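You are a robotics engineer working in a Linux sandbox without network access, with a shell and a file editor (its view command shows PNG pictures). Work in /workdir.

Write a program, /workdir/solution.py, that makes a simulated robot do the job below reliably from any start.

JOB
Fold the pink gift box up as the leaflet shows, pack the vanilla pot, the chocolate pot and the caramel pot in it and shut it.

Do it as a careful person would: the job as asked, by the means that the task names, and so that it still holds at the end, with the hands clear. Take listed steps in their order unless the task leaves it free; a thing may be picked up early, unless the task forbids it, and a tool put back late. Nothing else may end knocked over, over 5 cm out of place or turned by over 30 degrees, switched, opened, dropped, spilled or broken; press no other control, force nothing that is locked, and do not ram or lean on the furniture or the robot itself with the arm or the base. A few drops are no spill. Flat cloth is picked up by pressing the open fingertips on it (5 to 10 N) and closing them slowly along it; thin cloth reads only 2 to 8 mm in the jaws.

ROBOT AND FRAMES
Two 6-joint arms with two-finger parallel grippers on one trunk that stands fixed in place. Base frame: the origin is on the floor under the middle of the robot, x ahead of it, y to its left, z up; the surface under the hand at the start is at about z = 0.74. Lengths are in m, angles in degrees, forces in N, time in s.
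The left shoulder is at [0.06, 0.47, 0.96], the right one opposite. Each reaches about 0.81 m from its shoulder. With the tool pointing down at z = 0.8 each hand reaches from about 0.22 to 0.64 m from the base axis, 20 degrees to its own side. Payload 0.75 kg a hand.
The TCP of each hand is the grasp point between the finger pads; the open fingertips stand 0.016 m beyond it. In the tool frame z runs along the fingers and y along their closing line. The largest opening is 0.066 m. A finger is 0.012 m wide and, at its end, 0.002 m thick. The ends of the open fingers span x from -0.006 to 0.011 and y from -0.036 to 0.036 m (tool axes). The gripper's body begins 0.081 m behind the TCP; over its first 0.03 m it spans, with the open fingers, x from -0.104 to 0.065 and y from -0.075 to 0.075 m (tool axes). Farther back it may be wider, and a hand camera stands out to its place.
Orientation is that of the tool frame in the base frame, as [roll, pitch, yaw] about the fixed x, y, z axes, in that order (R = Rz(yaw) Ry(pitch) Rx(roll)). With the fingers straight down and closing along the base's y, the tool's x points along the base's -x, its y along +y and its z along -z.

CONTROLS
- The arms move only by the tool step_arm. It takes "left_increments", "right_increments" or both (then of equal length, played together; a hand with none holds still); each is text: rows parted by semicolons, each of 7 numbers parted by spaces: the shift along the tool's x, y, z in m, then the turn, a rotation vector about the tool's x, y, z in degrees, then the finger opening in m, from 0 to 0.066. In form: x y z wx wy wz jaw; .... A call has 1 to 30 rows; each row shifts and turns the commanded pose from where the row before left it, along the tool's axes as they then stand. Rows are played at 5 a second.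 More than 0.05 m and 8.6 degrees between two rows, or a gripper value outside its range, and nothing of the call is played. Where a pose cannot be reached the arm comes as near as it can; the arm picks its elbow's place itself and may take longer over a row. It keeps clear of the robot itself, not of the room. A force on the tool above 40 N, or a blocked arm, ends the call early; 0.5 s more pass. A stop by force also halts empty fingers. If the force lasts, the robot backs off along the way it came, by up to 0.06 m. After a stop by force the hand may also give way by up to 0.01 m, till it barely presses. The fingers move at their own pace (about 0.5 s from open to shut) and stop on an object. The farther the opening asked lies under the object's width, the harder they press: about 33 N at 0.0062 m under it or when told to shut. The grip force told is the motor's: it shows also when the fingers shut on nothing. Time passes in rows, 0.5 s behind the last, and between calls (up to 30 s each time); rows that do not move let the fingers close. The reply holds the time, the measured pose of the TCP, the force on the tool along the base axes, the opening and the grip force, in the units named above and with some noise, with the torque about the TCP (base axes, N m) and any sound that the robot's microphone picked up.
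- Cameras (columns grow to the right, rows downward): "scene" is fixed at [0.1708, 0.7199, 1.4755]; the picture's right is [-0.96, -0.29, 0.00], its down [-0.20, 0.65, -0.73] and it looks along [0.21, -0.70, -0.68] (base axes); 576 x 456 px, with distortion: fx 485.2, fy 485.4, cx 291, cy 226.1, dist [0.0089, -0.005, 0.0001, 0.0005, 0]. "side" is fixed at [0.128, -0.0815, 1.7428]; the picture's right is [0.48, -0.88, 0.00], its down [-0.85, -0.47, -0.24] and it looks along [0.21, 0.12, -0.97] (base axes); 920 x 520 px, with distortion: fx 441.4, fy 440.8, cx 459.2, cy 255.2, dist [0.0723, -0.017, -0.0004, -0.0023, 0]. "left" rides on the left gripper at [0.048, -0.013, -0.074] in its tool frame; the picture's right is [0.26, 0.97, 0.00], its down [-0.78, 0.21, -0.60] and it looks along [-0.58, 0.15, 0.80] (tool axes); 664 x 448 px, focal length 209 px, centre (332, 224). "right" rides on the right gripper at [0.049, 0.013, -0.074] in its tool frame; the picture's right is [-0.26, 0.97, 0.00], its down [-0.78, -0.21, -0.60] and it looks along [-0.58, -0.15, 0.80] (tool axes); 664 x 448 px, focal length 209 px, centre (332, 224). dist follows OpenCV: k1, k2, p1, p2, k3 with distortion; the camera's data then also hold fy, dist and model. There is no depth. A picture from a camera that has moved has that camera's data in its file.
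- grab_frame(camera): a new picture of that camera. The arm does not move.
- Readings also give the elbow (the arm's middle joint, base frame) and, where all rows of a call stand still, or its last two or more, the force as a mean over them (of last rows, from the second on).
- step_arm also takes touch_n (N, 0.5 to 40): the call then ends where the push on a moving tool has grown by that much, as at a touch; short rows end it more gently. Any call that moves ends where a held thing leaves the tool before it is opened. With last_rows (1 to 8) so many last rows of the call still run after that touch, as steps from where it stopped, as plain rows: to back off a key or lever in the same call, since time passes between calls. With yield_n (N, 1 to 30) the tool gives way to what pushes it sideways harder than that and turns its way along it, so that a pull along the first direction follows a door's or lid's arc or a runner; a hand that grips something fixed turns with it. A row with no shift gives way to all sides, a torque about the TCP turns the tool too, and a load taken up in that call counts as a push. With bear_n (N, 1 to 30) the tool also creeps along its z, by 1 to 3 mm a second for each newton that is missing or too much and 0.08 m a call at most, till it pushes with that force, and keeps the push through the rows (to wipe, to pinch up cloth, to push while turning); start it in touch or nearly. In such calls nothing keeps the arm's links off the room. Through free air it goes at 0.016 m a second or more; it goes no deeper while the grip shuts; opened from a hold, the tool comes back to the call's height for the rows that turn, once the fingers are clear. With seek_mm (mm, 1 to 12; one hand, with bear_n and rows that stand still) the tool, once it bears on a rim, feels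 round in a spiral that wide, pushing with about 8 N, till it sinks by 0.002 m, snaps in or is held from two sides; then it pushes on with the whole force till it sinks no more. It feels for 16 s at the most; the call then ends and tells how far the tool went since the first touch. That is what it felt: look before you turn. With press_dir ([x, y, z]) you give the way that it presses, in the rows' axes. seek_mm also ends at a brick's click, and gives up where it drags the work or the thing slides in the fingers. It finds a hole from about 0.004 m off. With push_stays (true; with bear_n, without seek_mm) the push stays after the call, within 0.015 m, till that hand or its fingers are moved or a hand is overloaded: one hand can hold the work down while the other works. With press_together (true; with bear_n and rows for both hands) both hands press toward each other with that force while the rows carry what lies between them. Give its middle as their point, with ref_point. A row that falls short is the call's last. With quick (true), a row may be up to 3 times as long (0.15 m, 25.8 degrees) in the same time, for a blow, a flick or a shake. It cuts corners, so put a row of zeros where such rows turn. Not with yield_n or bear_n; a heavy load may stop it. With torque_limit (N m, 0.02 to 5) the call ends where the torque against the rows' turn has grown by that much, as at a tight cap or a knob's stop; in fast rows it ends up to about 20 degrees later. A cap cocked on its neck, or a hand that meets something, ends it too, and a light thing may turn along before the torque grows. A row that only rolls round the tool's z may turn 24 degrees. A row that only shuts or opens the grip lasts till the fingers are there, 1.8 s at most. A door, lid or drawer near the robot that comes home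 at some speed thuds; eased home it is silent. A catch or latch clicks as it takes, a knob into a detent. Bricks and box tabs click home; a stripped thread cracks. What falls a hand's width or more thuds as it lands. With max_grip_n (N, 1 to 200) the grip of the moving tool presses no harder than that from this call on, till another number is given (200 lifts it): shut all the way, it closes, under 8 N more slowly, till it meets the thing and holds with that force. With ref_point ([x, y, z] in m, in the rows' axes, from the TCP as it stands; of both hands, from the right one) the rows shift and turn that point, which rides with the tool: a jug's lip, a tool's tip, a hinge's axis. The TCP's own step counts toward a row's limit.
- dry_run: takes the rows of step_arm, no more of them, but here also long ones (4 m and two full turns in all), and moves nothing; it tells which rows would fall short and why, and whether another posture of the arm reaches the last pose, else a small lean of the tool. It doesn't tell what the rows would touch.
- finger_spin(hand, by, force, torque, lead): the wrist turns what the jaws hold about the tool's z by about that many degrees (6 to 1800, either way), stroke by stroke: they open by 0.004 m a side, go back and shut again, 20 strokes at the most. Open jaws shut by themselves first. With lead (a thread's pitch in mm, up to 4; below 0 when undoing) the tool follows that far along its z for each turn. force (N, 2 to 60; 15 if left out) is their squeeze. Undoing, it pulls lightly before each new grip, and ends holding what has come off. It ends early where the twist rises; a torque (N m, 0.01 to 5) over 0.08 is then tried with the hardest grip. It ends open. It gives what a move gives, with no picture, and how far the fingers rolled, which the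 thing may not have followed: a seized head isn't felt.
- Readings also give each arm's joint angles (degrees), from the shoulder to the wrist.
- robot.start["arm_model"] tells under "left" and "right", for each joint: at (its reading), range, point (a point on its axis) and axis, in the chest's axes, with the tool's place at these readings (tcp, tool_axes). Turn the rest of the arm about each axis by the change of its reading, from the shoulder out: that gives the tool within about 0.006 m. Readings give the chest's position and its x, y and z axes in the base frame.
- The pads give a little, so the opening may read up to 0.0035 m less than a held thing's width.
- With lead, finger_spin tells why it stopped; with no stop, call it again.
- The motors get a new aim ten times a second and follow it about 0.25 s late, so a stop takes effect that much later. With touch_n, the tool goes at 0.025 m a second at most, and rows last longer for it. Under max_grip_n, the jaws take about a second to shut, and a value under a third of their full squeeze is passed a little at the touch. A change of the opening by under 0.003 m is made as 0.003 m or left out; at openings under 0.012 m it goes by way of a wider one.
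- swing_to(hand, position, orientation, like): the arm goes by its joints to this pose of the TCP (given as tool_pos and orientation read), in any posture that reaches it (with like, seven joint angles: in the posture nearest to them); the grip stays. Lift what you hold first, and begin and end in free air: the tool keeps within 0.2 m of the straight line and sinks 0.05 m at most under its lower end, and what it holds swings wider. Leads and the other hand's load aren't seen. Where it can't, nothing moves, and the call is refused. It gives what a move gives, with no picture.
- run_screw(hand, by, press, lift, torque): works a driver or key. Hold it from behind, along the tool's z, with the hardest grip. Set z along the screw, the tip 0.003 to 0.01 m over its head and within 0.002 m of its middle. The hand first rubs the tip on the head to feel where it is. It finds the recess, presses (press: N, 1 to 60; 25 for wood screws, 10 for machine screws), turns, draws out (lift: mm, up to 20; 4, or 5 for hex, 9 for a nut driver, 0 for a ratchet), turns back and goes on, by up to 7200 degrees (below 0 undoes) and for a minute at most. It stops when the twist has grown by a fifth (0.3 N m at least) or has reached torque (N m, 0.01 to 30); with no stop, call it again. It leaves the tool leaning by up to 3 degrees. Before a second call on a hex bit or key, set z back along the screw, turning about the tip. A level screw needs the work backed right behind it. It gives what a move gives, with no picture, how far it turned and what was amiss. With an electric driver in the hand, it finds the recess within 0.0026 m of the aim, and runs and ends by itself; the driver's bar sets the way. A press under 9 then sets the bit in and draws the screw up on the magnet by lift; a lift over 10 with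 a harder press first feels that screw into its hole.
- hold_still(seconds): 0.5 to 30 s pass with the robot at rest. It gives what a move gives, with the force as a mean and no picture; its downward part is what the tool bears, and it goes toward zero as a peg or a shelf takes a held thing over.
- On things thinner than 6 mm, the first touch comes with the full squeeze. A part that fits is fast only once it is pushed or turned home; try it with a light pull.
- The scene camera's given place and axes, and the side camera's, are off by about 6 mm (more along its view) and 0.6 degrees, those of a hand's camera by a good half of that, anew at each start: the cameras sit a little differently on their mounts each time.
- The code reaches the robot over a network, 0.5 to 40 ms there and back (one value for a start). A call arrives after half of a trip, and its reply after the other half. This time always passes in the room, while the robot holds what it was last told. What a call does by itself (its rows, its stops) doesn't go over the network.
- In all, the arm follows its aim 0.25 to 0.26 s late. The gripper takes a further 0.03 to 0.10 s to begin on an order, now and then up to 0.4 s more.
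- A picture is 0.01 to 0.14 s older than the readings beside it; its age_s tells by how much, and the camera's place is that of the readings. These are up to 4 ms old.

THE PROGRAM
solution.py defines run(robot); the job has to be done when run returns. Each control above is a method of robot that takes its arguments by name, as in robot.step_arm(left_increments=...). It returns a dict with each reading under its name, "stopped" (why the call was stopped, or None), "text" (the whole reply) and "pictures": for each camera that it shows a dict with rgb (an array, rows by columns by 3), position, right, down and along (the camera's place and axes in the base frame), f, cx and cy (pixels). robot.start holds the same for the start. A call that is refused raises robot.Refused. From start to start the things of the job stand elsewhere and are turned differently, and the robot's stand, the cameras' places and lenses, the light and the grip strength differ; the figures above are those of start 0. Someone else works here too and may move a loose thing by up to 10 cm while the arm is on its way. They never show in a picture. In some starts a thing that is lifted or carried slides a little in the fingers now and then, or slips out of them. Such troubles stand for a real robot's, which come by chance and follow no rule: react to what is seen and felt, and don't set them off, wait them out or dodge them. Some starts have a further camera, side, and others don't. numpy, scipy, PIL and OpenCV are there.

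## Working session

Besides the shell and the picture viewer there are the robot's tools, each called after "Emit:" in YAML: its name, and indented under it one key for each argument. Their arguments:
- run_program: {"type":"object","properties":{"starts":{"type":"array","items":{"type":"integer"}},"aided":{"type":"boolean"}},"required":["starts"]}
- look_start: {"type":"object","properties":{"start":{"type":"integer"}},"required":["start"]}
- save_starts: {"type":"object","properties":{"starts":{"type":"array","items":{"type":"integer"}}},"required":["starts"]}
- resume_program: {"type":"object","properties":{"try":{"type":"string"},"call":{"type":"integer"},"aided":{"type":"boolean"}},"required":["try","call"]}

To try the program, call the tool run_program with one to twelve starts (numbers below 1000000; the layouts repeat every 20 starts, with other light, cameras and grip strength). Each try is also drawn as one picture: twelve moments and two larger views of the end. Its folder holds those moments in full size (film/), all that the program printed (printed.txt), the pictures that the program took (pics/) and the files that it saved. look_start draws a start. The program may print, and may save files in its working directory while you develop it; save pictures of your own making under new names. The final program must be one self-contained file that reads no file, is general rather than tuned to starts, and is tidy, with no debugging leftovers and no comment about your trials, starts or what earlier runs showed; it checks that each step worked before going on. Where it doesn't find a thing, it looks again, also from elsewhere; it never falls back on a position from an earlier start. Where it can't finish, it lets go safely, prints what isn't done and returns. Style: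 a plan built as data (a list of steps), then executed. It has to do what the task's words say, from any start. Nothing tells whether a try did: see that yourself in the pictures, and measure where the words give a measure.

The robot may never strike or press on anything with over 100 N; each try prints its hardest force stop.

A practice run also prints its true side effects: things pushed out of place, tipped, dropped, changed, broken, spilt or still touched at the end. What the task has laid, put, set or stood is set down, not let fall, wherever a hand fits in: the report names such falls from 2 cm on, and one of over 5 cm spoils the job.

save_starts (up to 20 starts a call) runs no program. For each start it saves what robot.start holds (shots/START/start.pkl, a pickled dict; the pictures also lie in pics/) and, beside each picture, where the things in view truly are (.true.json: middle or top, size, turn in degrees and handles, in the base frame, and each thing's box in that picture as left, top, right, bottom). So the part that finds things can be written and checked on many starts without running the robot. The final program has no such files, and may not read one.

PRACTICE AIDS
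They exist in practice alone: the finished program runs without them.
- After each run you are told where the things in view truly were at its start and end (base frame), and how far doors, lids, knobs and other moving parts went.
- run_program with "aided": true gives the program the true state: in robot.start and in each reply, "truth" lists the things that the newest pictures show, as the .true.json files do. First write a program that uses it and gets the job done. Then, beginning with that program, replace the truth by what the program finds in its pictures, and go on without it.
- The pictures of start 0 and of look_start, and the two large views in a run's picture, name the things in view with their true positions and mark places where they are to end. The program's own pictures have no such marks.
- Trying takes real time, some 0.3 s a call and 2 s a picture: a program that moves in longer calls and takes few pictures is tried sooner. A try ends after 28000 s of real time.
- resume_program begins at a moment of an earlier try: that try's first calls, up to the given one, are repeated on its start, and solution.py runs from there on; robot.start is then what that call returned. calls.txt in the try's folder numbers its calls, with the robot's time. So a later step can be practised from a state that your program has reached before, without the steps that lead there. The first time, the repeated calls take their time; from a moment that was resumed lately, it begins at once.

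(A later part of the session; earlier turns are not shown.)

```bash
cd /workdir; cat src/p1_model.py src/p2_vision.py
```

```text
from collections import namedtuple
from contextlib import suppress

import cv2
import numpy as np
from scipy.signal import fftconvolve
from scipy.spatial import ConvexHull
from scipy.spatial.transform import Rotation

MM = 0.001
HANDS = LEFT, RIGHT = "left", "right"
SIDE, OTHER = {LEFT: -1, RIGHT: 1}, {LEFT: RIGHT, RIGHT: LEFT}
TABLE_Z = 0.74
U, V, W = np.eye(3)
inv, norm = np.linalg.inv, np.linalg.norm


class Trouble(Exception):
    """A move or a look did not go as planned."""


class Slip(Trouble):
    """What was between the fingers has left them."""


# ---------------------------------------------------------------- geometry

def cos(degrees):
    return np.cos(np.radians(degrees))


def sin(degrees):
    return np.sin(np.radians(degrees))


def ramp(first, last, stride):
    """Values after the first up to the last, at most a stride apart."""
    return np.linspace(first, last, int(np.max(np.abs(np.subtract(last, first))) / stride) + 2)[1:]


def unit(v):
    v = np.asarray(v, float)
    return v / (norm(v, axis=-1, keepdims=True) + 1e-12)


def turn(rotvec):
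    return cv2.Rodrigues(np.asarray(rotvec, float))[0]


def turn_of(matrix):
    return Rotation.from_matrix(matrix[:3, :3]).as_rotvec()


def frame(position=(0, 0, 0), axes=np.eye(3)):
    pose = np.eye(4)
    pose[:3, :3], pose[:3, 3] = axes, position
    return pose


def hinge(point, axis, angle):
    axes = turn(axis * angle)
    return frame(point - axes @ point, axes)


def apply(pose, points):
    return np.asarray(points) @ pose[:3, :3].T + pose[:3, 3]


def twists_of(pose):
    """Six rows (spin, velocity): shifts along the pose's axes, then turns about them."""
    axes = pose[:3, :3].T
    return np.block([[np.zeros((3, 3)), axes], [axes, np.cross(pose[:3, 3], axes)]])


def nudge(six):
    return frame(six[:3], turn(six[3:]))


def lattice(*values):
    return np.stack(np.meshgrid(*values, indexing="ij"), -1).reshape(-1, len(values)).astype(float)


# ---------------------------------------------------------------- the box
# Box frame: u to the right, v to the back, w up, from the table under the floor's middle.

CARD = 1.5 * MM


class Panel:
    def __init__(self, name, parent, outline, mirror=(1, 1)):
        """The outline (mm, on the flat blank) begins with the crease to the parent."""
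        self.name, self.parent = name, parent
        flat = np.array(outline, float) * mirror * MM
        self.outline = np.c_[flat, np.full(len(flat), CARD / 2)]
        self.middle = self.outline.mean(0)
        along = unit(np.roll(self.outline, -1, 0) - self.outline)
        outward = np.cross(along, W)
        self.outward = outward * np.sign(((self.outline - self.middle) * outward).sum(1))[:, None]
        self.pivot, self.axis = self.outline[0], np.cross(-self.outward[0], W)

    def covers(self, points):
        return (points @ self.outward.T <= (self.outline * self.outward).sum(1)).all(-1)


def make_panels():
    wall = [(-103.5, 51), (103.5, 51), (103.5, 106.8), (-103.5, 106.8)]
    ear = [(103.5, 53.8), (103.5, 105), (126, 104.7), (151, 90.3), (151, 56.5), (148.5, 54)]
    wing = [(97.5, 202), (97.5, 108), (110, 112), (124, 121.5), (136.5, 136), (146.8, 153), (146.8, 185)]
    tuck = [(94.2, 206), (94.2, 238), (91.5, 247), (85, 254), (76, 257)]
    panels = [
        Panel("floor", None, [(-105.8, -51), (105.8, -51), (105.8, 51), (-105.8, 51)]),
        Panel("front", "floor", wall, (1, -1)),
        Panel("back", "floor", wall),
        Panel("lid", "back", [(-97.5, 106.8), (97.5, 106.8), (97.5, 206), (-97.5, 206)]),
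        Panel("tuck", "lid", [(-94.2, 206)] + tuck + [(-u, v) for u, v in tuck[:0:-1]]),
    ]
    for side, s in zip(HANDS, (-1, 1)):
        panels += [
            Panel(side + " front ear", "front", ear, (s, -1)),
            Panel(side + " back ear", "back", ear, (s, 1)),
            Panel(side + " outer", "floor", [(105.8, -51.5), (105.8, 51.5), (161.7, 51.5), (161.7, -51.5)], (s, 1)),
            Panel(side + " top", side + " outer", [(161.7, -49), (161.7, 49), (166.7, 49), (166.7, -49)], (s, 1)),
            Panel(side + " inner", side + " top", [(166.7, -49), (166.7, 49), (221, 46), (221, -46)], (s, 1)),
            Panel(side + " wing", "lid", wing, (s, 1)),
        ]
    return panels


PANELS = make_panels()
INDEX = {p.name: i for i, p in enumerate(PANELS)}
BROAD = np.array([not p.name.endswith("top") for p in PANELS[1:]])


def make_carries():
    """carries[i, j]: folding panel i takes panel j along."""
    carries = np.eye(len(PANELS), dtype=bool)
    for j, panel in enumerate(PANELS[1:], 1):
        carries[:, j] |= carries[:, INDEX[panel.parent]]
    return carries


CARRIES = make_carries()


def panel_poses(base, angles):
    poses = [base]
    for panel, angle in zip(PANELS[1:], angles):
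        poses.append(poses[INDEX[panel.parent]] @ hinge(panel.pivot, panel.axis, angle))
    return np.array(poses)


def make_rims(spacing=4 * MM):
    """Points along all panel borders: place, outward way, panel, and the panel joined there (or -1)."""
    rims = []
    for i, panel in enumerate(PANELS):
        for k, (a, b) in enumerate(zip(panel.outline, np.roll(panel.outline, -1, 0))):
            count = int(norm(b - a) / spacing)
            for share in (np.arange(count) + 0.5) / max(count, 1):
                point = a + share * (b - a)
                probe = point + panel.outward[k] * 0.5 * MM
                joined = [j for j, other in enumerate(PANELS) if j != i and other.covers(probe)]
                thumb_notch = panel.name == "front" and k == 2 and abs(point[0]) < 11 * MM
                tab = panel.name.endswith("inner") and k == 2 and abs(point[1]) < 10 * MM
                if not (thumb_notch or tab):
                    rims.append((point, panel.outward[k], i, joined[0] if joined else -1))
    return [np.array(column) for column in zip(*rims)]


def make_faces(spacing=7 * MM):
    """Points spread over the blank, and the panel of each."""
    steps = np.arange(-40, 40) * spacing
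    points = lattice(steps, steps, [CARD / 2])
    owners = np.array([panel.covers(points) for panel in PANELS])
    return points[owners.any(0)], owners.argmax(0)[owners.any(0)]


RIM_POINT, RIM_OUT, RIM_PANEL, RIM_JOINED = make_rims()
FACE_POINT, FACE_PANEL = make_faces()


def folded(poses, points, panels):
    """Where points of the flat blank lie when its panels have these poses."""
    return np.einsum("nij,nj->ni", poses[panels, :3, :3], points) + poses[panels, :3, 3]


def ray_hits(poses, eye, points):
    """For each panel and point: where the ray from the eye meets the panel (1 at the point), else inf."""
    hits = np.full((len(PANELS), len(points)), np.inf)
    for i, (panel, pose) in enumerate(zip(PANELS, poses)):
        back = inv(pose)
        start = apply(back, eye)
        way = apply(back, points) - start
        reach = (CARD / 2 - start[2]) / (way[:, 2] + 1e-12)
        inside = panel.covers(start + reach[:, None] * way) & (reach > 0)
        hits[i, inside] = reach[inside]
    return hits


# ---------------------------------------------------------------- the pots

POT_RADIUS, CAP_RADIUS, POT_HEIGHT, BOARD_HEIGHT = 24.5 * MM, 23.5 * MM, 43 * MM, 10 * MM
RING = np.c_[cos(np.arange(0, 360, 15)), sin(np.arange(0, 360, 15)), np.zeros(24)]
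POT_SKIN = np.vstack([RING * POT_RADIUS, RING * POT_RADIUS / 2, RING * POT_RADIUS - POT_HEIGHT * W])


# ---------------------------------------------------------------- the robot

TIP = frame(np.array([3.3, 0, 17.5]) * MM)
FINGER = np.array([(8.3, 0, 17.5), (-1.6, 0, 17.5), (8.3, 2.5, 17.5), (-1.6, 2.5, 17.5), (20, 26.5, -38),
                   (-22, 26.5, -38), (-27, 7, -50), (-27, 27, -50), (25, 7.5, -54), (25, 27, -54)]) * MM
CARRIAGE = lattice((-20, 20), (7.5, 28), (-54, -71)) * MM
BODY = [lattice((-30, 28), (-75, 75), (-81, -105)) * MM, lattice((-104, -55), (-22, 22), (-85, -140)) * MM,
        lattice((-60, 30), (-28, 28), (-100, -190)) * MM, lattice((30, 65), (-26, 26), (-66, -98)) * MM]
FINGER_EDGES = np.array([[(-2.8, 0.5, 14.2), (-23.8, 6.4, -42.4)], [(6.3, 0.2, 17.5), (0.4, 0.2, 17.5)],
                         [(8.4, 4.2, 15.0), (14.5, 16.8, -14.9)]]) * MM
JAW_PLANES = [ConvexHull(part).equations for part in (FINGER, CARRIAGE)]
BODY_PLANES = [np.unique(ConvexHull(part).equations.round(6), axis=0) for part in BODY]
NEAREST_X = 0.175


def hand_parts(jaw):
    """The hand's convex parts in the tool frame: two fingers, their carriages, then the body."""
    return [(part + (0, jaw / 2, 0)) * (1, s, 1) for part in (FINGER, CARRIAGE) for s in (-1, 1)] + BODY


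def clearance(tool, jaw, points):
    """The least gap between a hand and these points, the table or the robot's own base."""
    local = apply(inv(tool), points)
    beside = np.c_[local[:, 0], np.abs(local[:, 1]) - jaw / 2, local[:, 2]]
    pairs = [(beside, planes) for planes in JAW_PLANES] + [(local, planes) for planes in BODY_PLANES]
    lowest = apply(tool, np.vstack(hand_parts(jaw))).min(0)
    return min(lowest[0] - NEAREST_X, lowest[2] - TABLE_Z,
               *((planes[:, :3] @ near.T + planes[:, 3:]).max(0).min() for near, planes in pairs))


class Chain:
    """The six moving joints of one arm."""
    JOINTS = [0, 1, 3, 4, 5, 6]

    def __init__(self, model, chest):
        self.rest = np.radians(model["at"])[self.JOINTS]
        self.limits = np.radians(model["range"])[self.JOINTS]
        self.safe_limits = self.limits + np.radians([3, -3])
        self.safe_limits[[2, 4], 0] = np.radians([22, 6])
        self.points = apply(chest, np.array(model["point"])[self.JOINTS])
        self.axes = unit(np.array(model["axis"])[self.JOINTS]) @ chest[:3, :3].T
        self.tool = chest @ frame(model["tcp"], Rotation.from_matrix(np.transpose(model["tool_axes"])).as_matrix())

    def forward(self, joints):
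        """Tool pose, and a point and the axis of each joint."""
        pose, points, axes = np.eye(4), [], []
        for point, axis, angle in zip(self.points, self.axes, joints - self.rest):
            points.append(apply(pose, point))
            axes.append(pose[:3, :3] @ axis)
            pose = pose @ hinge(point, axis, angle)
        return pose @ self.tool, np.array(points), np.array(axes)

    def solve(self, goal, joints, safe=False):
        """Joint angles near the given ones for a tool pose, and by how much they miss it (m).
        Safe ones keep off the joints' ends, the stretched elbow and the straight wrist."""
        joints, limits = np.array(joints, float), self.safe_limits if safe else self.limits
        for _ in range(50):
            pose, points, axes = self.forward(joints)
            miss = np.r_[goal[:3, 3] - pose[:3, 3], 0.2 * turn_of(goal[:3, :3] @ pose[:3, :3].T)]
            if norm(miss) < 2e-5:
                break
            jacobian = np.vstack([np.cross(axes, pose[:3, 3] - points).T, 0.2 * axes.T])
            step = jacobian.T @ np.linalg.solve(jacobian @ jacobian.T + 2e-5 * np.eye(6), miss)
            joints = np.clip(joints + step * min(1, 0.25 / np.abs(step).max()), *limits.T)
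        return joints, norm(miss)

    def posture(self, goal):
        """Joint angles for a tool pose, with the elbow up and the wrist unflipped."""
        way = goal[:3, 3] - 0.15 * goal[:3, 2] - self.points[0]
        side = np.sign(self.points[0][1])
        seed = np.r_[-side * np.arctan2(way[1], way[0]), np.radians([25, 100, 0, 55, 0])]
        seed[5] = turn_of(inv(self.forward(seed)[0]) @ goal) @ self.tool[:3, :3].T @ self.axes[5]
        tries = [self.solve(goal, seed + (0, 0, 0, 0, 0, shift), True) for shift in (0, -2 * np.pi * np.sign(seed[5]))]
        return min(tries, key=lambda found: found[1])[0]
from p1_model import *


# ---------------------------------------------------------------- seeing

class Picture:
    """One camera picture, with the arms' state at that moment."""

    def __init__(self, camera, data, joints, jaws):
        self.camera, self.rgb, self.joints, self.jaws = camera, data["rgb"], joints, jaws
        axes = Rotation.from_matrix(np.c_[data["right"], data["down"], data["along"]]).as_matrix()
        self.told = frame(data["position"], axes)
        self.focal = np.array([data["f"], data.get("fy", data["f"])])
        self.centre = np.array([data["cx"], data["cy"]]) - 0.5
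        self.lens = data.get("dist", np.zeros(5))
        self.size = np.array(self.rgb.shape[1::-1])
        red, green, blue = cv2.split(np.log(cv2.GaussianBlur(self.rgb.astype(np.float32), (0, 0), 0.7) + 8))
        self.light = (red + green + blue) / 3
        self.hue = cv2.merge([red - green, blue - green])
        self.pink = self.pinkness()
        self.colour = cv2.merge([self.light, red - green, blue - green])
        self.clear, self.matches = None, np.zeros((0, 2), int)

    def pinkness(self):
        """0 to 1 for each pixel, scaled to the card's colour in this picture."""
        magenta, blue = self.hue.sum(2), self.hue[..., 1]
        sure = (magenta > 0.25) & (blue > 0.03) & (self.hue[..., 0] > 0.1) & (self.light > 4.2)
        level = np.median(magenta[sure]) if sure.sum() > 200 else 0.45
        return np.clip((magenta + 0.1) / (0.85 * level + 0.1), 0, 1).astype(np.float32)

    def project(self, pose, points):
        local = apply(inv(pose), points)
        depth = local[..., 2]
        x, y = np.moveaxis(np.clip(local[..., :2] / np.maximum(depth, 1e-3)[..., None], -30, 30), -1, 0)
        k1, k2, p1, p2, _ = self.lens
        r2 = np.minimum(x * x + y * y, 2.5)
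        gain = 1 + k1 * r2 + k2 * r2 * r2
        bent = np.stack([x * gain + 2 * p1 * x * y + p2 * (r2 + 2 * x * x),
                         y * gain + 2 * p2 * x * y + p1 * (r2 + 2 * y * y)], -1)
        return bent * self.focal + self.centre, depth

    def ray(self, pose, pixels):
        matrix = np.array([[self.focal[0], 0, self.centre[0]], [0, self.focal[1], self.centre[1]], [0, 0, 1]])
        flat = cv2.undistortPoints(np.array(pixels, float).reshape(-1, 1, 2), matrix, np.array(self.lens, float))
        return np.c_[flat[:, 0], np.ones(len(flat))] @ pose[:3, :3].T

    def fill(self, mask, pose, points, value=1):
        """Paint the convex hull of the points, cut off in front of the lens."""
        depth = apply(inv(pose), points)[:, 2] - 0.008
        ahead, behind = depth > 0, depth <= 0
        if ahead.any():
            share = depth[ahead][:, None] / (depth[ahead][:, None] - depth[behind])
            cuts = points[ahead][:, None] + share[..., None] * (points[behind] - points[ahead][:, None])
            pixels = self.project(pose, np.vstack([points[ahead], cuts.reshape(-1, 3)]))[0]
            cv2.fillConvexPoly(mask, cv2.convexHull(np.round(pixels).astype(np.int32)), value)


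def sample(image, pixels, outside=0.0):
    pixels = np.asarray(pixels, np.float32)
    shape = pixels.shape[:-1]
    pixels = pixels.reshape(shape[0], -1, 2)
    values = cv2.remap(image, pixels, None, cv2.INTER_LINEAR, borderMode=cv2.BORDER_CONSTANT, borderValue=outside)
    return values.reshape(shape + image.shape[2:])
< truncated lines 343-453 >
...ure.joints[hand]), hand_parts(picture.jaws[hand])
            for part in parts[:5] if hand == picture.camera else parts:
                picture.fill(mask, eye, apply(tool, part))
            if hand != picture.camera:
                points = self.chains[hand].forward(picture.joints[hand] + self.x[self.OFFSETS[hand]])[1]
                cube = lattice(*[(-0.033, 0.033)] * 3)
                for a, b in ((1, 2), (2, 4), (4, 5)):
                    picture.fill(mask, eye, np.vstack([points[a] + cube, points[b] + cube]))
        for cap in pots:
            picture.fill(mask, eye, cap + POT_SKIN)
        return (1 - cv2.dilate(mask, np.ones((7, 7), np.uint8))).astype(np.float32)

    def rims_in_view(self, picture, only=None):
        """The visible border points: place, pixel, way across the edge, panel, and whether card lies behind."""
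        eye, poses = self.eye(picture), self.poses()
        keep = np.ones(len(RIM_PANEL), bool) if only is None else only[RIM_PANEL]
        panel, joined, pose = RIM_PANEL[keep], RIM_JOINED[keep], poses[RIM_PANEL[keep]]
        point = folded(poses, RIM_POINT[keep], panel)
        out, normal = np.einsum("nij,nj->ni", pose[:, :3, :3], RIM_OUT[keep]), pose[:, :3, 2]
        sight = unit(eye[:3, 3] - point)
        facing = (sight * normal).sum(1)
        other = poses[joined][:, :3, 2]
        flat = (joined >= 0) & ((normal * other).sum(1) > np.cos(np.radians(25)))
        hollow = (joined >= 0) & (facing > 0) & ((sight * other).sum(1) > 0)
        hits = ray_hits(poses, eye[:3, 3], point - out * MM)
        hits[panel, np.arange(len(panel))] = np.inf
        point = point + np.sign(facing)[:, None] * normal * CARD / 2
        pixel, depth = picture.project(eye, point)
        along = unit(picture.project(eye, point + np.cross(out, normal) * MM)[0] - pixel)
        across = np.c_[along[:, 1], -along[:, 0]]
        across *= np.sign(((picture.project(eye, point + out * MM)[0] - pixel) * across).sum(1))[:, None]
        seen = (~flat & ~hollow & (hits.min(0) > 1) & (np.abs(facing) > 0.05) & (depth > 0.02)
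                & (np.abs(pixel - picture.size / 2) < picture.size / 2 - 3).all(1))
        point, pixel, across, panel, depth = (a[seen] for a in (point, pixel, across, panel, depth))
        if not seen.any():
            return point, pixel, across, panel, np.zeros(0, bool)
        beyond = eye[:3, 3] + picture.ray(eye, pixel + 3 * across) * depth[:, None]
        return point, pixel, across, panel, np.isfinite(ray_hits(poses, eye[:3, 3], beyond).min(0))

    @staticmethod
    def edge_scores(picture, pixel, across, on_card, offsets):
        """How much each place along each search line looks like a border of the card."""
        step = offsets[1] - offsets[0]
        gap = int(round(2.5 / step))
        wide = offsets[0] + step * (np.arange(len(offsets) + gap) - gap / 2)
        line = pixel[:, None] + wide[None, :, None] * across[:, None]
        side = np.c_[across[:, 1], -across[:, 0]][:, None] * 1.5
        pink, light = (sum(sample(image, line + k * side) for k in (-1, 0, 1)) / 3
                       for image in (picture.pink, picture.light))
        free = sample(picture.clear, line) > 0.99
        usable = free[:, gap:] & free[:, :-gap]
        colour = np.maximum(pink[:, :-gap] - pink[:, gap:], 0)
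        shade = np.abs(light[:, :-gap] - light[:, gap:]) * (pink[:, :-gap] > 0.55)
        return np.where(on_card[:, None], np.tanh(shade * 5), colour) * usable, usable

    @staticmethod
    def leverage(picture, eye, point, across):
        """Rows that turn a twist of the point into its shift in pixels across the edge."""
        pixel = picture.project(eye, point)[0]
        slope = np.stack([((picture.project(eye, point + d * 1e-5)[0] - pixel) * across).sum(1) / 1e-5
                          for d in np.eye(3)], 1)
        return np.c_[np.cross(point, slope), slope]

    def box_rows(self, picture, point, across, panel):
        name, eye, poses = picture.camera, self.eye(picture), self.poses()
        lever = self.leverage(picture, eye, point, across)
        rows = np.zeros((len(point), len(self.x)))
        rows[:, :3] = lever[:, 3:]
        rows[:, 3:6] = lever @ twists_of(self.desk())[3:].T
        for i, fold in enumerate(PANELS[1:], 1):
            axis = poses[i][:3, :3] @ fold.axis
            rows[:, 5 + i] = lever @ np.r_[axis, np.cross(apply(poses[i], fold.pivot), axis)] * CARRIES[i, panel]
        rows[:, self.MOUNT[name]] = -lever @ twists_of(eye).T
        if name in HANDS:
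            tool, points, axes = self.chains[name].forward(picture.joints[name] + self.x[self.OFFSETS[name]])
            rows[:, self.OFFSETS[name]] = -lever @ np.c_[axes, np.cross(points, axes)].T
            rows[:, self.PLAY[name]] = -lever @ twists_of(tool).T
        return rows

    def window(self, rows, cov, widest):
        return np.clip(2.5 * np.sqrt(((rows @ cov) * rows).sum(1)), 3, widest)

    def measure_box(self, picture, cov, widest):
        point, pixel, across, panel, on_card = self.rims_in_view(picture)
        if not len(point):
            return np.zeros((0, len(self.x))), np.zeros(0), np.zeros(0), np.zeros(0)
        rows = self.box_rows(picture, point, across, panel)
        window = self.window(rows, cov, widest)
        offsets = np.arange(-np.ceil(window.max()), np.ceil(window.max()) + 0.1, 0.5)
        score, usable = self.edge_scores(picture, pixel, across, on_card, offsets)
        shift, peak = strongest(score, offsets, window)
        weight = (peak > 0.25) * np.where(on_card, 0.5, 1.0) * np.minimum(peak * 2, 1)
        picture.matches = np.c_[panel, (weight > 0) & (np.abs(shift) < 2)][usable[:, len(offsets) // 2] & ~on_card]
        return rows, shift, weight, window

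    def measure_fingers(self, picture, cov, widest):
        """The fingers' own edges tell how the hand's camera sits on its mount."""
        hand = picture.camera
        eye, tool = self.eye(picture), self.tool(hand, picture.joints[hand])
        share = np.linspace(0, 1, 10)[:, None]
        jaw = np.array([0, picture.jaws[hand] / 2, 0])
        parts = [(((a + share * (b - a)) + jaw) * (1, s, 1), np.tile((b - a) * (1, s, 1), (10, 1)),
                  np.tile((jaw + (2 * MM, 4 * MM, -8 * MM)) * (1, s, 1), (10, 1)))
                 for a, b in FINGER_EDGES for s in (-1, 1)]
        point, along, core = (np.vstack(column) for column in zip(*parts))
        pixel = picture.project(eye, apply(tool, point))[0]
        along = unit(picture.project(eye, apply(tool, point + along * 0.01))[0] - pixel)
        across = np.c_[along[:, 1], -along[:, 0]]
        across *= np.sign(((pixel - picture.project(eye, apply(tool, core))[0]) * across).sum(1))[:, None]
        rows = np.zeros((len(point), len(self.x)))
        rows[:, self.MOUNT[hand]] = -self.leverage(picture, eye, apply(tool, point), across) @ twists_of(eye).T
        window = self.window(rows, cov, widest)
        offsets = np.arange(-np.ceil(window.max()), np.ceil(window.max()) + 0.1, 0.5)
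        red = cv2.GaussianBlur(picture.rgb[..., 0].astype(np.float32), (0, 0), 0.6)
        inner, outer = (sample(red, pixel[:, None] + (offsets + d)[None, :, None] * across[:, None]) for d in (-1, 1))
        shift, peak = strongest(np.maximum(outer - inner, 0), offsets, window)
        return rows, shift, (peak > 25) * 2.0, window

    def fit(self, pictures, measure, widths):
        """Iterated, outlier-proof update of the belief from the edges that measure finds."""
        prior, cov = self.x.copy(), self.cov.copy()
        scale = np.sqrt(np.diag(cov))
        known = inv(cov / np.outer(scale, scale))
        for widest in widths:
            rows, shift, weight, window = (np.concatenate(c) for c in zip(*(measure(p, cov, widest) for p in pictures)))
            rows, change = rows * scale, np.zeros(len(scale))
            for tightness in (1.0, 0.7, 0.45, 0.3, 0.3, 0.3):
                slack = np.maximum(window * tightness, 0.8)
                trust = weight / (1 + ((shift - rows @ change) / slack) ** 2) ** 2 / (4 * slack ** 2)
                total = known + rows.T @ (rows * trust[:, None])
                change = np.linalg.solve(total, rows.T @ (trust * shift) - known @ ((self.x - prior) / scale))
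            self.x = self.x + change * scale
        self.cov = inv(total) * np.outer(scale, scale)
        self.cov = (self.cov + self.cov.T) / 2

    def seat_camera(self, picture):
        self.fit([picture], self.measure_fingers, (20, 10, 5, 3, 3))

    def update(self, pictures, widest=30):
        """Fit the belief to the pictures. Gives the share of the box's outline that is where it is believed."""
        for picture in pictures:
            if picture.camera in HANDS:
                self.reset(self.PLAY[picture.camera], self.PLAY_SPREAD, 0)
            picture.clear = self.clear_view(picture, self.pots.values())
        widths = [w for w in (45, 45, 30, 30, 20, 20, 12, 12, 7, 5, 3, 3, 3) if w <= widest]
        self.fit(pictures, self.measure_box, widths)
        matches = np.concatenate([picture.matches[:, 1] for picture in pictures])
        return (matches.sum() + 8) / (len(matches) + 8)

    # ---- searching

    def search_box(self, pictures, cell=5 * MM, layer=15 * MM):
        """Put the box, folded as believed, where on the table it covers the most pink."""
        shape = apply(inv(self.desk()), self.faces())[::3]
        xs, ys, rim = np.arange(-0.12, 0.86, cell), np.arange(-0.5, 0.72, cell), 60
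        zs = TABLE_Z + np.arange(0, shape[:, 2].max() + layer, layer)
        points = lattice(xs, ys, zs).reshape(len(xs), len(ys), len(zs), 3)
        worth = sum(sample((2 * p.pink - 1.1) * self.clear_view(p), p.project(self.eye(p), points)[0]) for p in pictures)
        worth, found = np.ascontiguousarray(np.moveaxis(worth, 2, 0)), []
        for yaw in np.radians(np.arange(-180, 1, 3)):
            cells = np.round(shape @ turn(yaw * W).T / (cell, cell, layer)).astype(int)
            cover = sum(worth[max(k, 0), rim + i:i - rim, rim + j:j - rim] for i, j, k in cells)
            i, j = np.unravel_index(cover.argmax(), cover.shape)
            found.append((cover.max(), xs[rim + i], ys[rim + j], yaw))
        self.reset([0, 1, 5], [10 * MM, 10 * MM, np.radians(3)], max(found)[1:])

    def agreement(self, picture):
        """How well the belief fits the picture: borders that are there, less card that is not."""
        pixel, depth = picture.project(self.eye(picture), self.faces())
        missing = (sample(picture.pink, pixel) < 0.4) * sample(picture.clear, pixel)
        score = -0.5 * missing[depth > 0.02].sum()
        _, pixel, across, _, on_card = self.rims_in_view(picture)
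        if len(pixel):
            edges, usable = self.edge_scores(picture, pixel, across, on_card, np.arange(-2, 2.1, 0.5))
            score += ((edges.max(1) - 0.3) * usable.all(1)).sum()
        return score

    def locate(self, pictures, likely, former):
        """Update the belief after work on some folds. Each lies at its likely angle or, if that doesn't fit,
        is sought from there to its former ones."""
        start = self.belief()

        def trial(angles):
            self.believe(start)
            for name, angle in angles.items():
                self.expect(name, angle, 5)
            match = self.update(pictures)
            odds = sum(3 * np.log(1 + ((self.angle(name) - angle) / 8) ** 2) for name, angle in likely.items())
            found = np.concatenate([picture.matches for picture in pictures])
            return Fit(sum(map(self.agreement, pictures)) - odds, match, self.belief(), found)

        best = trial(likely)
        for name in sorted(likely, key=INDEX.get):
            own = best.found[best.found[:, 0] == INDEX[name], 1]
            if len(own) < 12 or own.mean() < 0.85 or best.match < 0.8:
                self.believe(best.belief)
                angles, span = {other: self.angle(other) for other in likely}, np.r_[former[name], likely[name]]
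                others = [trial({**angles, name: angle}) for angle in ramp(span.min() - 20, span.max() + 12, 13)]
                best = max([best] + others, key=lambda fit: fit.score)
        self.believe(best.belief)
        return best

    def strays(self, fit):
        return [p.name for p, loose in zip(PANELS[1:], self.loose) if loose and fit.shows(p.name) < 0.2]

    def relocate(self, pictures, likely, former):
        """Like locate, for a box that is not as believed: search the whole table, then each stray fold's whole range.
        What is found that way counts only if it fits well."""
        before = self.belief()
        best = self.locate(pictures, likely, former)
        for guess, other in [(likely, former), (former, likely)][:(best.match < self.LEAST_MATCH) * (1 + bool(likely))]:
            self.believe(before)
            for name, angle in guess.items():
                self.expect(name, angle, 5)
            self.search_box(pictures)
            fit = self.locate(pictures, guess, other)
            if fit.score > best.score and fit.shows("floor") > 0.5 and fit.found[:, 1].sum() > 60:
                best = fit
        for name in self.strays(best):
            if best.shows(name) < 0.2:
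                self.believe(best.belief)
                fit = self.locate(pictures, {name: self.angle(name)}, {name: (-75 if name == "lid" else 0, 95)})
                if fit.score > best.score and fit.shows(name) > 0.55:
                    best = fit
        self.believe(best.belief)
        return best

    def caps_in(self, picture, middle, reach, least):
        """Pot caps around a point and at its height: round edges with a smooth inside."""
        steps = np.arange(-reach - 0.03, reach + 0.03, MM)
        points = middle + lattice(steps, steps, [0]).reshape(len(steps), len(steps), 3)
        pixel, depth = picture.project(self.eye(picture), points)
        colour = cv2.GaussianBlur(sample(picture.colour, pixel), (0, 0), 0.8)
        clear = sample(self.clear_view(picture), pixel) * (depth > 0.02)
        down, right = np.gradient(colour, axis=(0, 1))
        power = (down ** 2 + right ** 2).sum(2)
        edge = ((down + 1j * right) ** 2).sum(2) / (power + 0.015 ** 2) * clear
        offset = np.arange(-28, 29)[:, None] + 1j * np.arange(-28, 29)
        ring, disc = np.exp(-(np.abs(offset) - CAP_RADIUS / MM) ** 2), np.abs(offset) < 20

        def gather(image, kernel):
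            return fftconvolve(image, kernel / np.abs(kernel).sum(), "same").real

        rim = gather(edge, ring * np.exp(-2j * np.angle(offset))) / np.maximum(gather(clear, ring), 0.75)
        score = (rim - gather(np.where(clear > 0.5, power / (power + 0.06 ** 2), 0.3), disc)) * clear
        peaks = (score > least) & (score == cv2.dilate(score, np.ones((25, 25))))
        peaks &= np.abs(points - middle).max(2) <= reach
        own = cv2.blur(colour, (15, 15))
        return [Cap(score[i, j], points[i, j], own[i, j]) for i, j in np.argwhere(peaks)]
```

```bash
cd /workdir; sed -n 60,180p src/p2_vision.py; cat src/p3_arm.py
```

```text
    shape = pixels.shape[:-1]
    pixels = pixels.reshape(shape[0], -1, 2)
    values = cv2.remap(image, pixels, None, cv2.INTER_LINEAR, borderMode=cv2.BORDER_CONSTANT, borderValue=outside)
    return values.reshape(shape + image.shape[2:])


def strongest(score, offsets, window):
    """Sub-pixel place and height of the best peak in each row, near ones preferred."""
    rows = np.arange(len(score))[:, None]
    near = np.exp(-0.5 * (offsets / (0.7 * window[:, None])) ** 2) * (np.abs(offsets) <= window[:, None])
    best = (score * near).argmax(1)[:, None]
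    around = np.clip(best + np.arange(-3, 4), 0, len(offsets) - 1)
    peak = score[rows, around].max(1)
    weight = np.maximum(score[rows, around] - 0.5 * peak[:, None], 0) + 1e-9
    return (weight * offsets[around]).sum(1) / weight.sum(1), peak


class Fit(namedtuple("Fit", "score match belief found")):
    """A belief fitted to pictures, with the share of the outline that they show, and each border point's panel and fate."""

    def shows(self, name):
        """The share of the borders that this fold carries which are found; nan if few are in view."""
        own = self.found[CARRIES[INDEX[name], self.found[:, 0]], 1]
        return own.mean() if len(own) >= 20 else np.nan


Cap = namedtuple("Cap", "score place colour")


class Tracker:
    """One Gaussian estimate of the box's place and folds, the joints' offsets and the cameras' mounts."""
    BOX, FOLDS = np.arange(6), np.arange(6, 22)
    OFFSETS = {"left": np.arange(22, 28), "right": np.arange(28, 34)}
    PLAY = {"left": np.arange(34, 40), "right": np.arange(40, 46)}
    MOUNT = {name: np.arange(46, 52) + 6 * i for i, name in enumerate(("left", "right", "scene", "side"))}
    PLAY_SPREAD = np.r_[[0.6 * MM] * 3, np.radians([0.15] * 3)]
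    LEAST_MATCH = 0.68

    def __init__(self, chains):
        self.chains, self.pots, self.loose = chains, {}, BROAD.copy()
        self.x, spread = np.zeros(70), np.full(70, 1e-4)
        self.x[2], spread[2] = TABLE_Z, 1 * MM
        for hand in HANDS:
            spread[self.OFFSETS[hand]] = np.radians([0.9, 0.6, 0.9, 1.8, 2.0, 2.0])
            spread[self.PLAY[hand]] = self.PLAY_SPREAD
            spread[self.MOUNT[hand]] = np.r_[[3.5 * MM] * 3, np.radians([0.25] * 3)]
        for name in ("scene", "side"):
            spread[self.MOUNT[name]] = np.r_[5 * MM, 5 * MM, 12 * MM, np.radians([0.5] * 3)]
        self.cov = np.diag(spread ** 2)

    # ---- what is believed

    def box(self):
        return frame(self.x[:3], turn((0, 0, self.x[5])) @ turn((self.x[3], self.x[4], 0)))

    def desk(self):
        """The box's frame as it would lie flat on the table."""
        return frame(self.x[:3], turn((0, 0, self.x[5])))

    def poses(self):
        return panel_poses(self.box(), self.x[self.FOLDS])

    def faces(self):
        return folded(self.poses(), FACE_POINT, FACE_PANEL)

    def angle(self, name):
        return np.degrees(self.x[5 + INDEX[name]])

    def tool(self, hand, joints):
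        return self.chains[hand].forward(joints + self.x[self.OFFSETS[hand]])[0] @ nudge(self.x[self.PLAY[hand]])

    def eye(self, picture):
        name = picture.camera
        if name not in HANDS:
            return picture.told @ nudge(self.x[self.MOUNT[name]])
        mount = inv(self.chains[name].forward(picture.joints[name])[0]) @ picture.told
        return self.tool(name, picture.joints[name]) @ mount @ nudge(self.x[self.MOUNT[name]])

    # ---- changing the belief by hand

    def belief(self):
        return self.x.copy(), self.cov.copy()

    def believe(self, belief):
        self.x, self.cov = (part.copy() for part in belief)

    def reset(self, indices, spread, values=None):
        self.cov[indices, :] = self.cov[:, indices] = 0
        self.cov[indices, indices] = np.square(spread)
        if values is not None:
            self.x[indices] = values

    def expect(self, name, angle, spread):
        self.reset(5 + INDEX[name], np.radians(spread), np.radians(angle))

    def lock(self, name, angle):
        self.expect(name, angle, 0.7)
        self.loose[INDEX[name] - 1] = False

    def bent_folds(self):
        return [p.name for p, loose in zip(PANELS[1:], self.loose) if loose and abs(self.angle(p.name)) > 8]

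    def loosen(self, shift):
        """The box may have slid by about that much (m), and its loose folds may have crept."""
        self.cov[[0, 1, 5], [0, 1, 5]] += np.square([shift, shift, shift / 0.12])
        creep = np.where(np.abs(self.x[self.FOLDS]) > np.radians(8), 1.5, 0.6) * self.loose
        self.cov[self.FOLDS, self.FOLDS] += np.radians(creep) ** 2

    # ---- measuring

    def clear_view(self, picture, pots=()):
        """1 where neither an arm nor one of these pots can be in the picture."""
        eye, mask = self.eye(picture), np.zeros(picture.size[::-1], np.uint8)
        for hand in HANDS:
            tool, parts = self.tool(hand, picture.joints[hand]), hand_parts(picture.jaws[hand])
            for part in parts[:5] if hand == picture.camera else parts:
                picture.fill(mask, eye, apply(tool, part))
            if hand != picture.camera:
                points = self.chains[hand].forward(picture.joints[hand] + self.x[self.OFFSETS[hand]])[1]
                cube = lattice(*[(-0.033, 0.033)] * 3)
                for a, b in ((1, 2), (2, 4), (4, 5)):
from p2_vision import *


# ---------------------------------------------------------------- moving

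# A waypoint: the true pose of the fingertips' middle, the opening, and the force (N) to push with.
Spot = namedtuple("Spot", "pose jaw push", defaults=(None, np.zeros(3)))
JOINT_STIFFNESS = np.array([75, 240, 300, 60, 140, 15])
SAG = np.radians([0, -0.125, -0.1, -0.42, -0.2, -1.2])
FRICTION = np.radians([[0.16, 0.28, 0.25, 0.2, 0.21, 0.13], [0, 0.06, 0.04, 0, 0, 0]])


def between(a, b, share):
    return frame(a[:3, 3] + share * (b[:3, 3] - a[:3, 3]), a[:3, :3] @ turn(share * turn_of(inv(a) @ b)))


def distance(a, b, step, swing):
    """How many steps of that length (m) and swing (degrees) lie between two poses."""
    return max(norm(a[:3, 3] - b[:3, 3]) / step, np.degrees(norm(turn_of(inv(a) @ b))) / swing)


class Arm:
    """One arm: its readings, and commands that lead it by as much as its joints' friction holds it back."""

    def __init__(self, hand, chain, start):
        self.hand, self.chain, self.lag = hand, chain, np.zeros((2, 6))
        self.read(start)
        self.command, self.jaw, self.push, self.aim = self.pose, self.width, np.zeros(3), self.joints

    def read(self, reply):
        hand = self.hand
        axes = Rotation.from_euler("xyz", reply[hand + "_orientation"], degrees=True).as_matrix()
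        self.pose = frame(reply[hand + "_tool_pos"], axes)
        self.joints = self.chain.solve(self.pose, np.radians(reply[hand + "_joint angles"])[Chain.JOINTS])[0]
        self.width, self.grip = reply[hand + "_gripper_width"], reply[hand + "_grasp_force"]
        self.force = np.array(reply[hand + "_wrist_force"])

    def dead_band(self, joints):
        """Least and greatest lead of the command at which each joint stays at rest."""
        tool, points, axes = self.chain.forward(joints)
        masses = [(0.35 * points[1] + 0.65 * points[2], 0.9, 2), ((points[2] + points[3]) / 2, 0.32, 3),
                  ((points[3] + points[4]) / 2, 0.41, 4), ((points[4] + points[5]) / 2, 0.12, 5),
                  (apply(tool, (-0.02, 0, -0.105)), 0.95, 6)]
        load = np.array([sum(m * np.cross(c - points[j], (0, 0, -9.81)) @ axes[j] for c, m, k in masses if j < k)
                         for j in range(6)])
        sag, friction = SAG * load, FRICTION[0] + FRICTION[1] * np.abs(load)
        return np.array([sag - friction, sag + friction]) + self.lag

    def give(self, joints, push):
        """How far the joints yield when the fingertips push with that force."""
        tool, points, axes = self.chain.forward(joints)
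        return np.cross(axes, (tool @ TIP)[:3, 3] - points) @ push / JOINT_STIFFNESS

    def origin(self):
        """Where the next move begins: a pushing arm goes on from its aim, a free one from where it is."""
        return self.aim if self.push.any() else self.joints

    def astray(self):
        return norm((self.chain.forward(self.aim)[0] - self.pose)[:3, 3])

    def rows(self, path, before):
        """Text rows for a path of (joint angles, jaw, push) that begins at the given joint angles."""
        before = before + self.give(before, self.push)
        lead = self.chain.solve(self.command, before)[0] - before
        rows = []
        for self.aim, self.jaw, self.push in path:
            give = self.give(self.aim, self.push)
            joints = self.aim + give
            low, high = self.dead_band(joints)
            lead = np.clip(np.clip(lead, low, high) + 6 * (joints - before) + 0.4 * give, low, high)
            pose = self.chain.forward(joints + lead)[0]
            pose = between(self.command, pose, 1 / max(1, distance(self.command, pose, 0.048, 8.4)))
            step = inv(self.command) @ pose
            rows.append(" ".join("%.6f" % n for n in (*step[:3, 3], *np.degrees(turn_of(step)), self.jaw)))
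            self.command, before = pose, joints
        self.leading = (lead - low) / (high - low)
        return "; ".join(rows)

    def learn(self):
        """After a free move: what is left of the error is the joints' sag in this posture."""
        if np.abs(self.aim - self.joints).max() < np.radians(1.5):
            share = 0.2 + 0.5 * np.array([1 - self.leading, self.leading])
            lag = np.clip(self.lag + share * (self.aim - self.joints), -0.01, 0.01)
            low, high = self.dead_band(self.joints) - self.lag + lag
            self.lag = lag + np.outer([-0.5, 0.5], np.maximum(np.radians(0.1) - (high - low), 0))


class Rig:
    """The robot, moved in terms of where its fingertips truly are."""

    def __init__(self, robot):
        self.robot, start = robot, robot.start
        chest = frame(start["chest position"], np.transpose(start["chest axes"]))
        self.chains = {h: Chain(start["arm_model"][h], chest) for h in HANDS}
        self.arms = {h: Arm(h, self.chains[h], start) for h in HANDS}
        self.tracker = Tracker(self.chains)
        self.reply, self.clicks = start, 0

    def take(self, reply):
        self.reply = reply
        self.clicks += any(line.startswith("heard") and "click" in line for line in reply["text"].splitlines())
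        for arm in self.arms.values():
            arm.read(reply)

    def wait(self, seconds):
        self.take(self.robot.hold_still(seconds=seconds))

    def anchor(self, hand):
        """Rows only shift the commanded pose. A swing to where the hand is makes that pose known."""
        arm = self.arms[hand]
        goal = arm.chain.forward(arm.joints + arm.dead_band(arm.joints).mean(0))[0]
        try:
            self.take(self.robot.swing_to(
                hand=hand, position=goal[:3, 3].tolist(), like=self.reply[hand + "_joint angles"],
                orientation=Rotation.from_matrix(goal[:3, :3]).as_euler("xyz", True).tolist()))
        except self.robot.Refused:
            goal = arm.pose
        arm.command, arm.aim, arm.push = goal, arm.joints, np.zeros(3)

    def picture(self, camera):
        data = self.robot.grab_frame(camera=camera)["pictures"][camera]
        return Picture(camera, data, {h: a.joints for h, a in self.arms.items()},
                       {h: a.width for h, a in self.arms.items()})

    def tip(self, hand):
        """True pose of the point midway between the fingertips."""
        return self.tracker.tool(hand, self.arms[hand].joints) @ TIP

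    def joints_for(self, hand, tip, near):
        tracker = self.tracker
        offsets, play = tracker.x[tracker.OFFSETS[hand]], nudge(tracker.x[tracker.PLAY[hand]])
        joints, miss = self.chains[hand].solve(tip @ inv(TIP) @ inv(play), near + offsets, safe=True)
        return joints - offsets, miss

    def straight_path(self, hand, way, step=25 * MM, swing=5.5):
        """Joint angles, opening and push, row by row through the waypoints; and the worst miss."""
        arm, path, worst = self.arms[hand], [], 0
        joints = arm.origin()
        here = Spot(self.tracker.tool(hand, joints) @ TIP, arm.jaw, arm.push)
        for spot in way:
            spot = spot._replace(jaw=here.jaw if spot.jaw is None else spot.jaw)
            count = int(max(distance(here.pose, spot.pose, step, swing), norm(spot.push - here.push) / 6)) + 1
            for share in np.arange(1, count + 1) / count:
                goal, miss = self.joints_for(hand, between(here.pose, spot.pose, share), joints)
                parts, worst = int(np.degrees(np.abs(goal - joints).max()) / 12) + 1, max(worst, miss)
                path += [(q, spot.jaw, here.push + share * (spot.push - here.push))
                         for q in np.linspace(joints, goal, parts + 1)[1:]]
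                joints = goal
            here = spot
        return path, worst

    def joint_path(self, hand, way):
        """Like straight_path, but each joint turns evenly: for long ways through free air."""
        arm, path = self.arms[hand], []
        joints, jaw = arm.origin(), arm.jaw
        for spot in way:
            tool = spot.pose @ inv(TIP)
            alike = distance(arm.chain.forward(joints)[0], tool, 0.15, 12) < 1
            goal, miss = self.joints_for(hand, spot.pose, joints if alike else arm.chain.posture(tool))
            poses = [arm.chain.forward(q)[0] for q in np.linspace(joints, goal, 9)]
            count = int(max(8 * max(distance(a, b, 30 * MM, 6.5) for a, b in zip(poses, poses[1:])),
                            np.degrees(np.abs(goal - joints).max()) / 12)) + 1
            jaw = jaw if spot.jaw is None else spot.jaw
            path += [(q, jaw, np.zeros(3)) for q in np.linspace(joints, goal, count + 1)[1:]]
            joints = goal
        return path, miss

    def send(self, **arguments):
        """One step_arm call. If it doesn't run its course, both commanded poses have to be made known again."""
        try:
            self.take(self.robot.step_arm(**arguments))
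            stopped = self.reply["stopped"]
        except self.robot.Refused as refusal:
            stopped = str(refusal)
        if stopped or any(arm.astray() > 45 * MM for arm in self.arms.values()):
            for hand in HANDS:
                self.anchor(hand)
            raise (Slip if "left the tool" in str(stopped) else Trouble)(stopped or "an arm is held up")

    def play(self, paths, free=False, **options):
        """Play the hands' paths together. After a free move, one that touches nothing firm, the arms learn."""
        count = max(len(path) for path in paths.values())
        paths = {hand: path + path[-1:] * (count - len(path)) for hand, path in paths.items()}
        for first in range(0, count, 30):
            rows = {}
            for hand, path in paths.items():
                arm = self.arms[hand]
                rows[hand + "_increments"] = arm.rows(path[first:first + 30], arm.aim if first else arm.origin())
            self.send(**rows, **options)
        if free:
            for hand in paths:
                self.arms[hand].learn()
```

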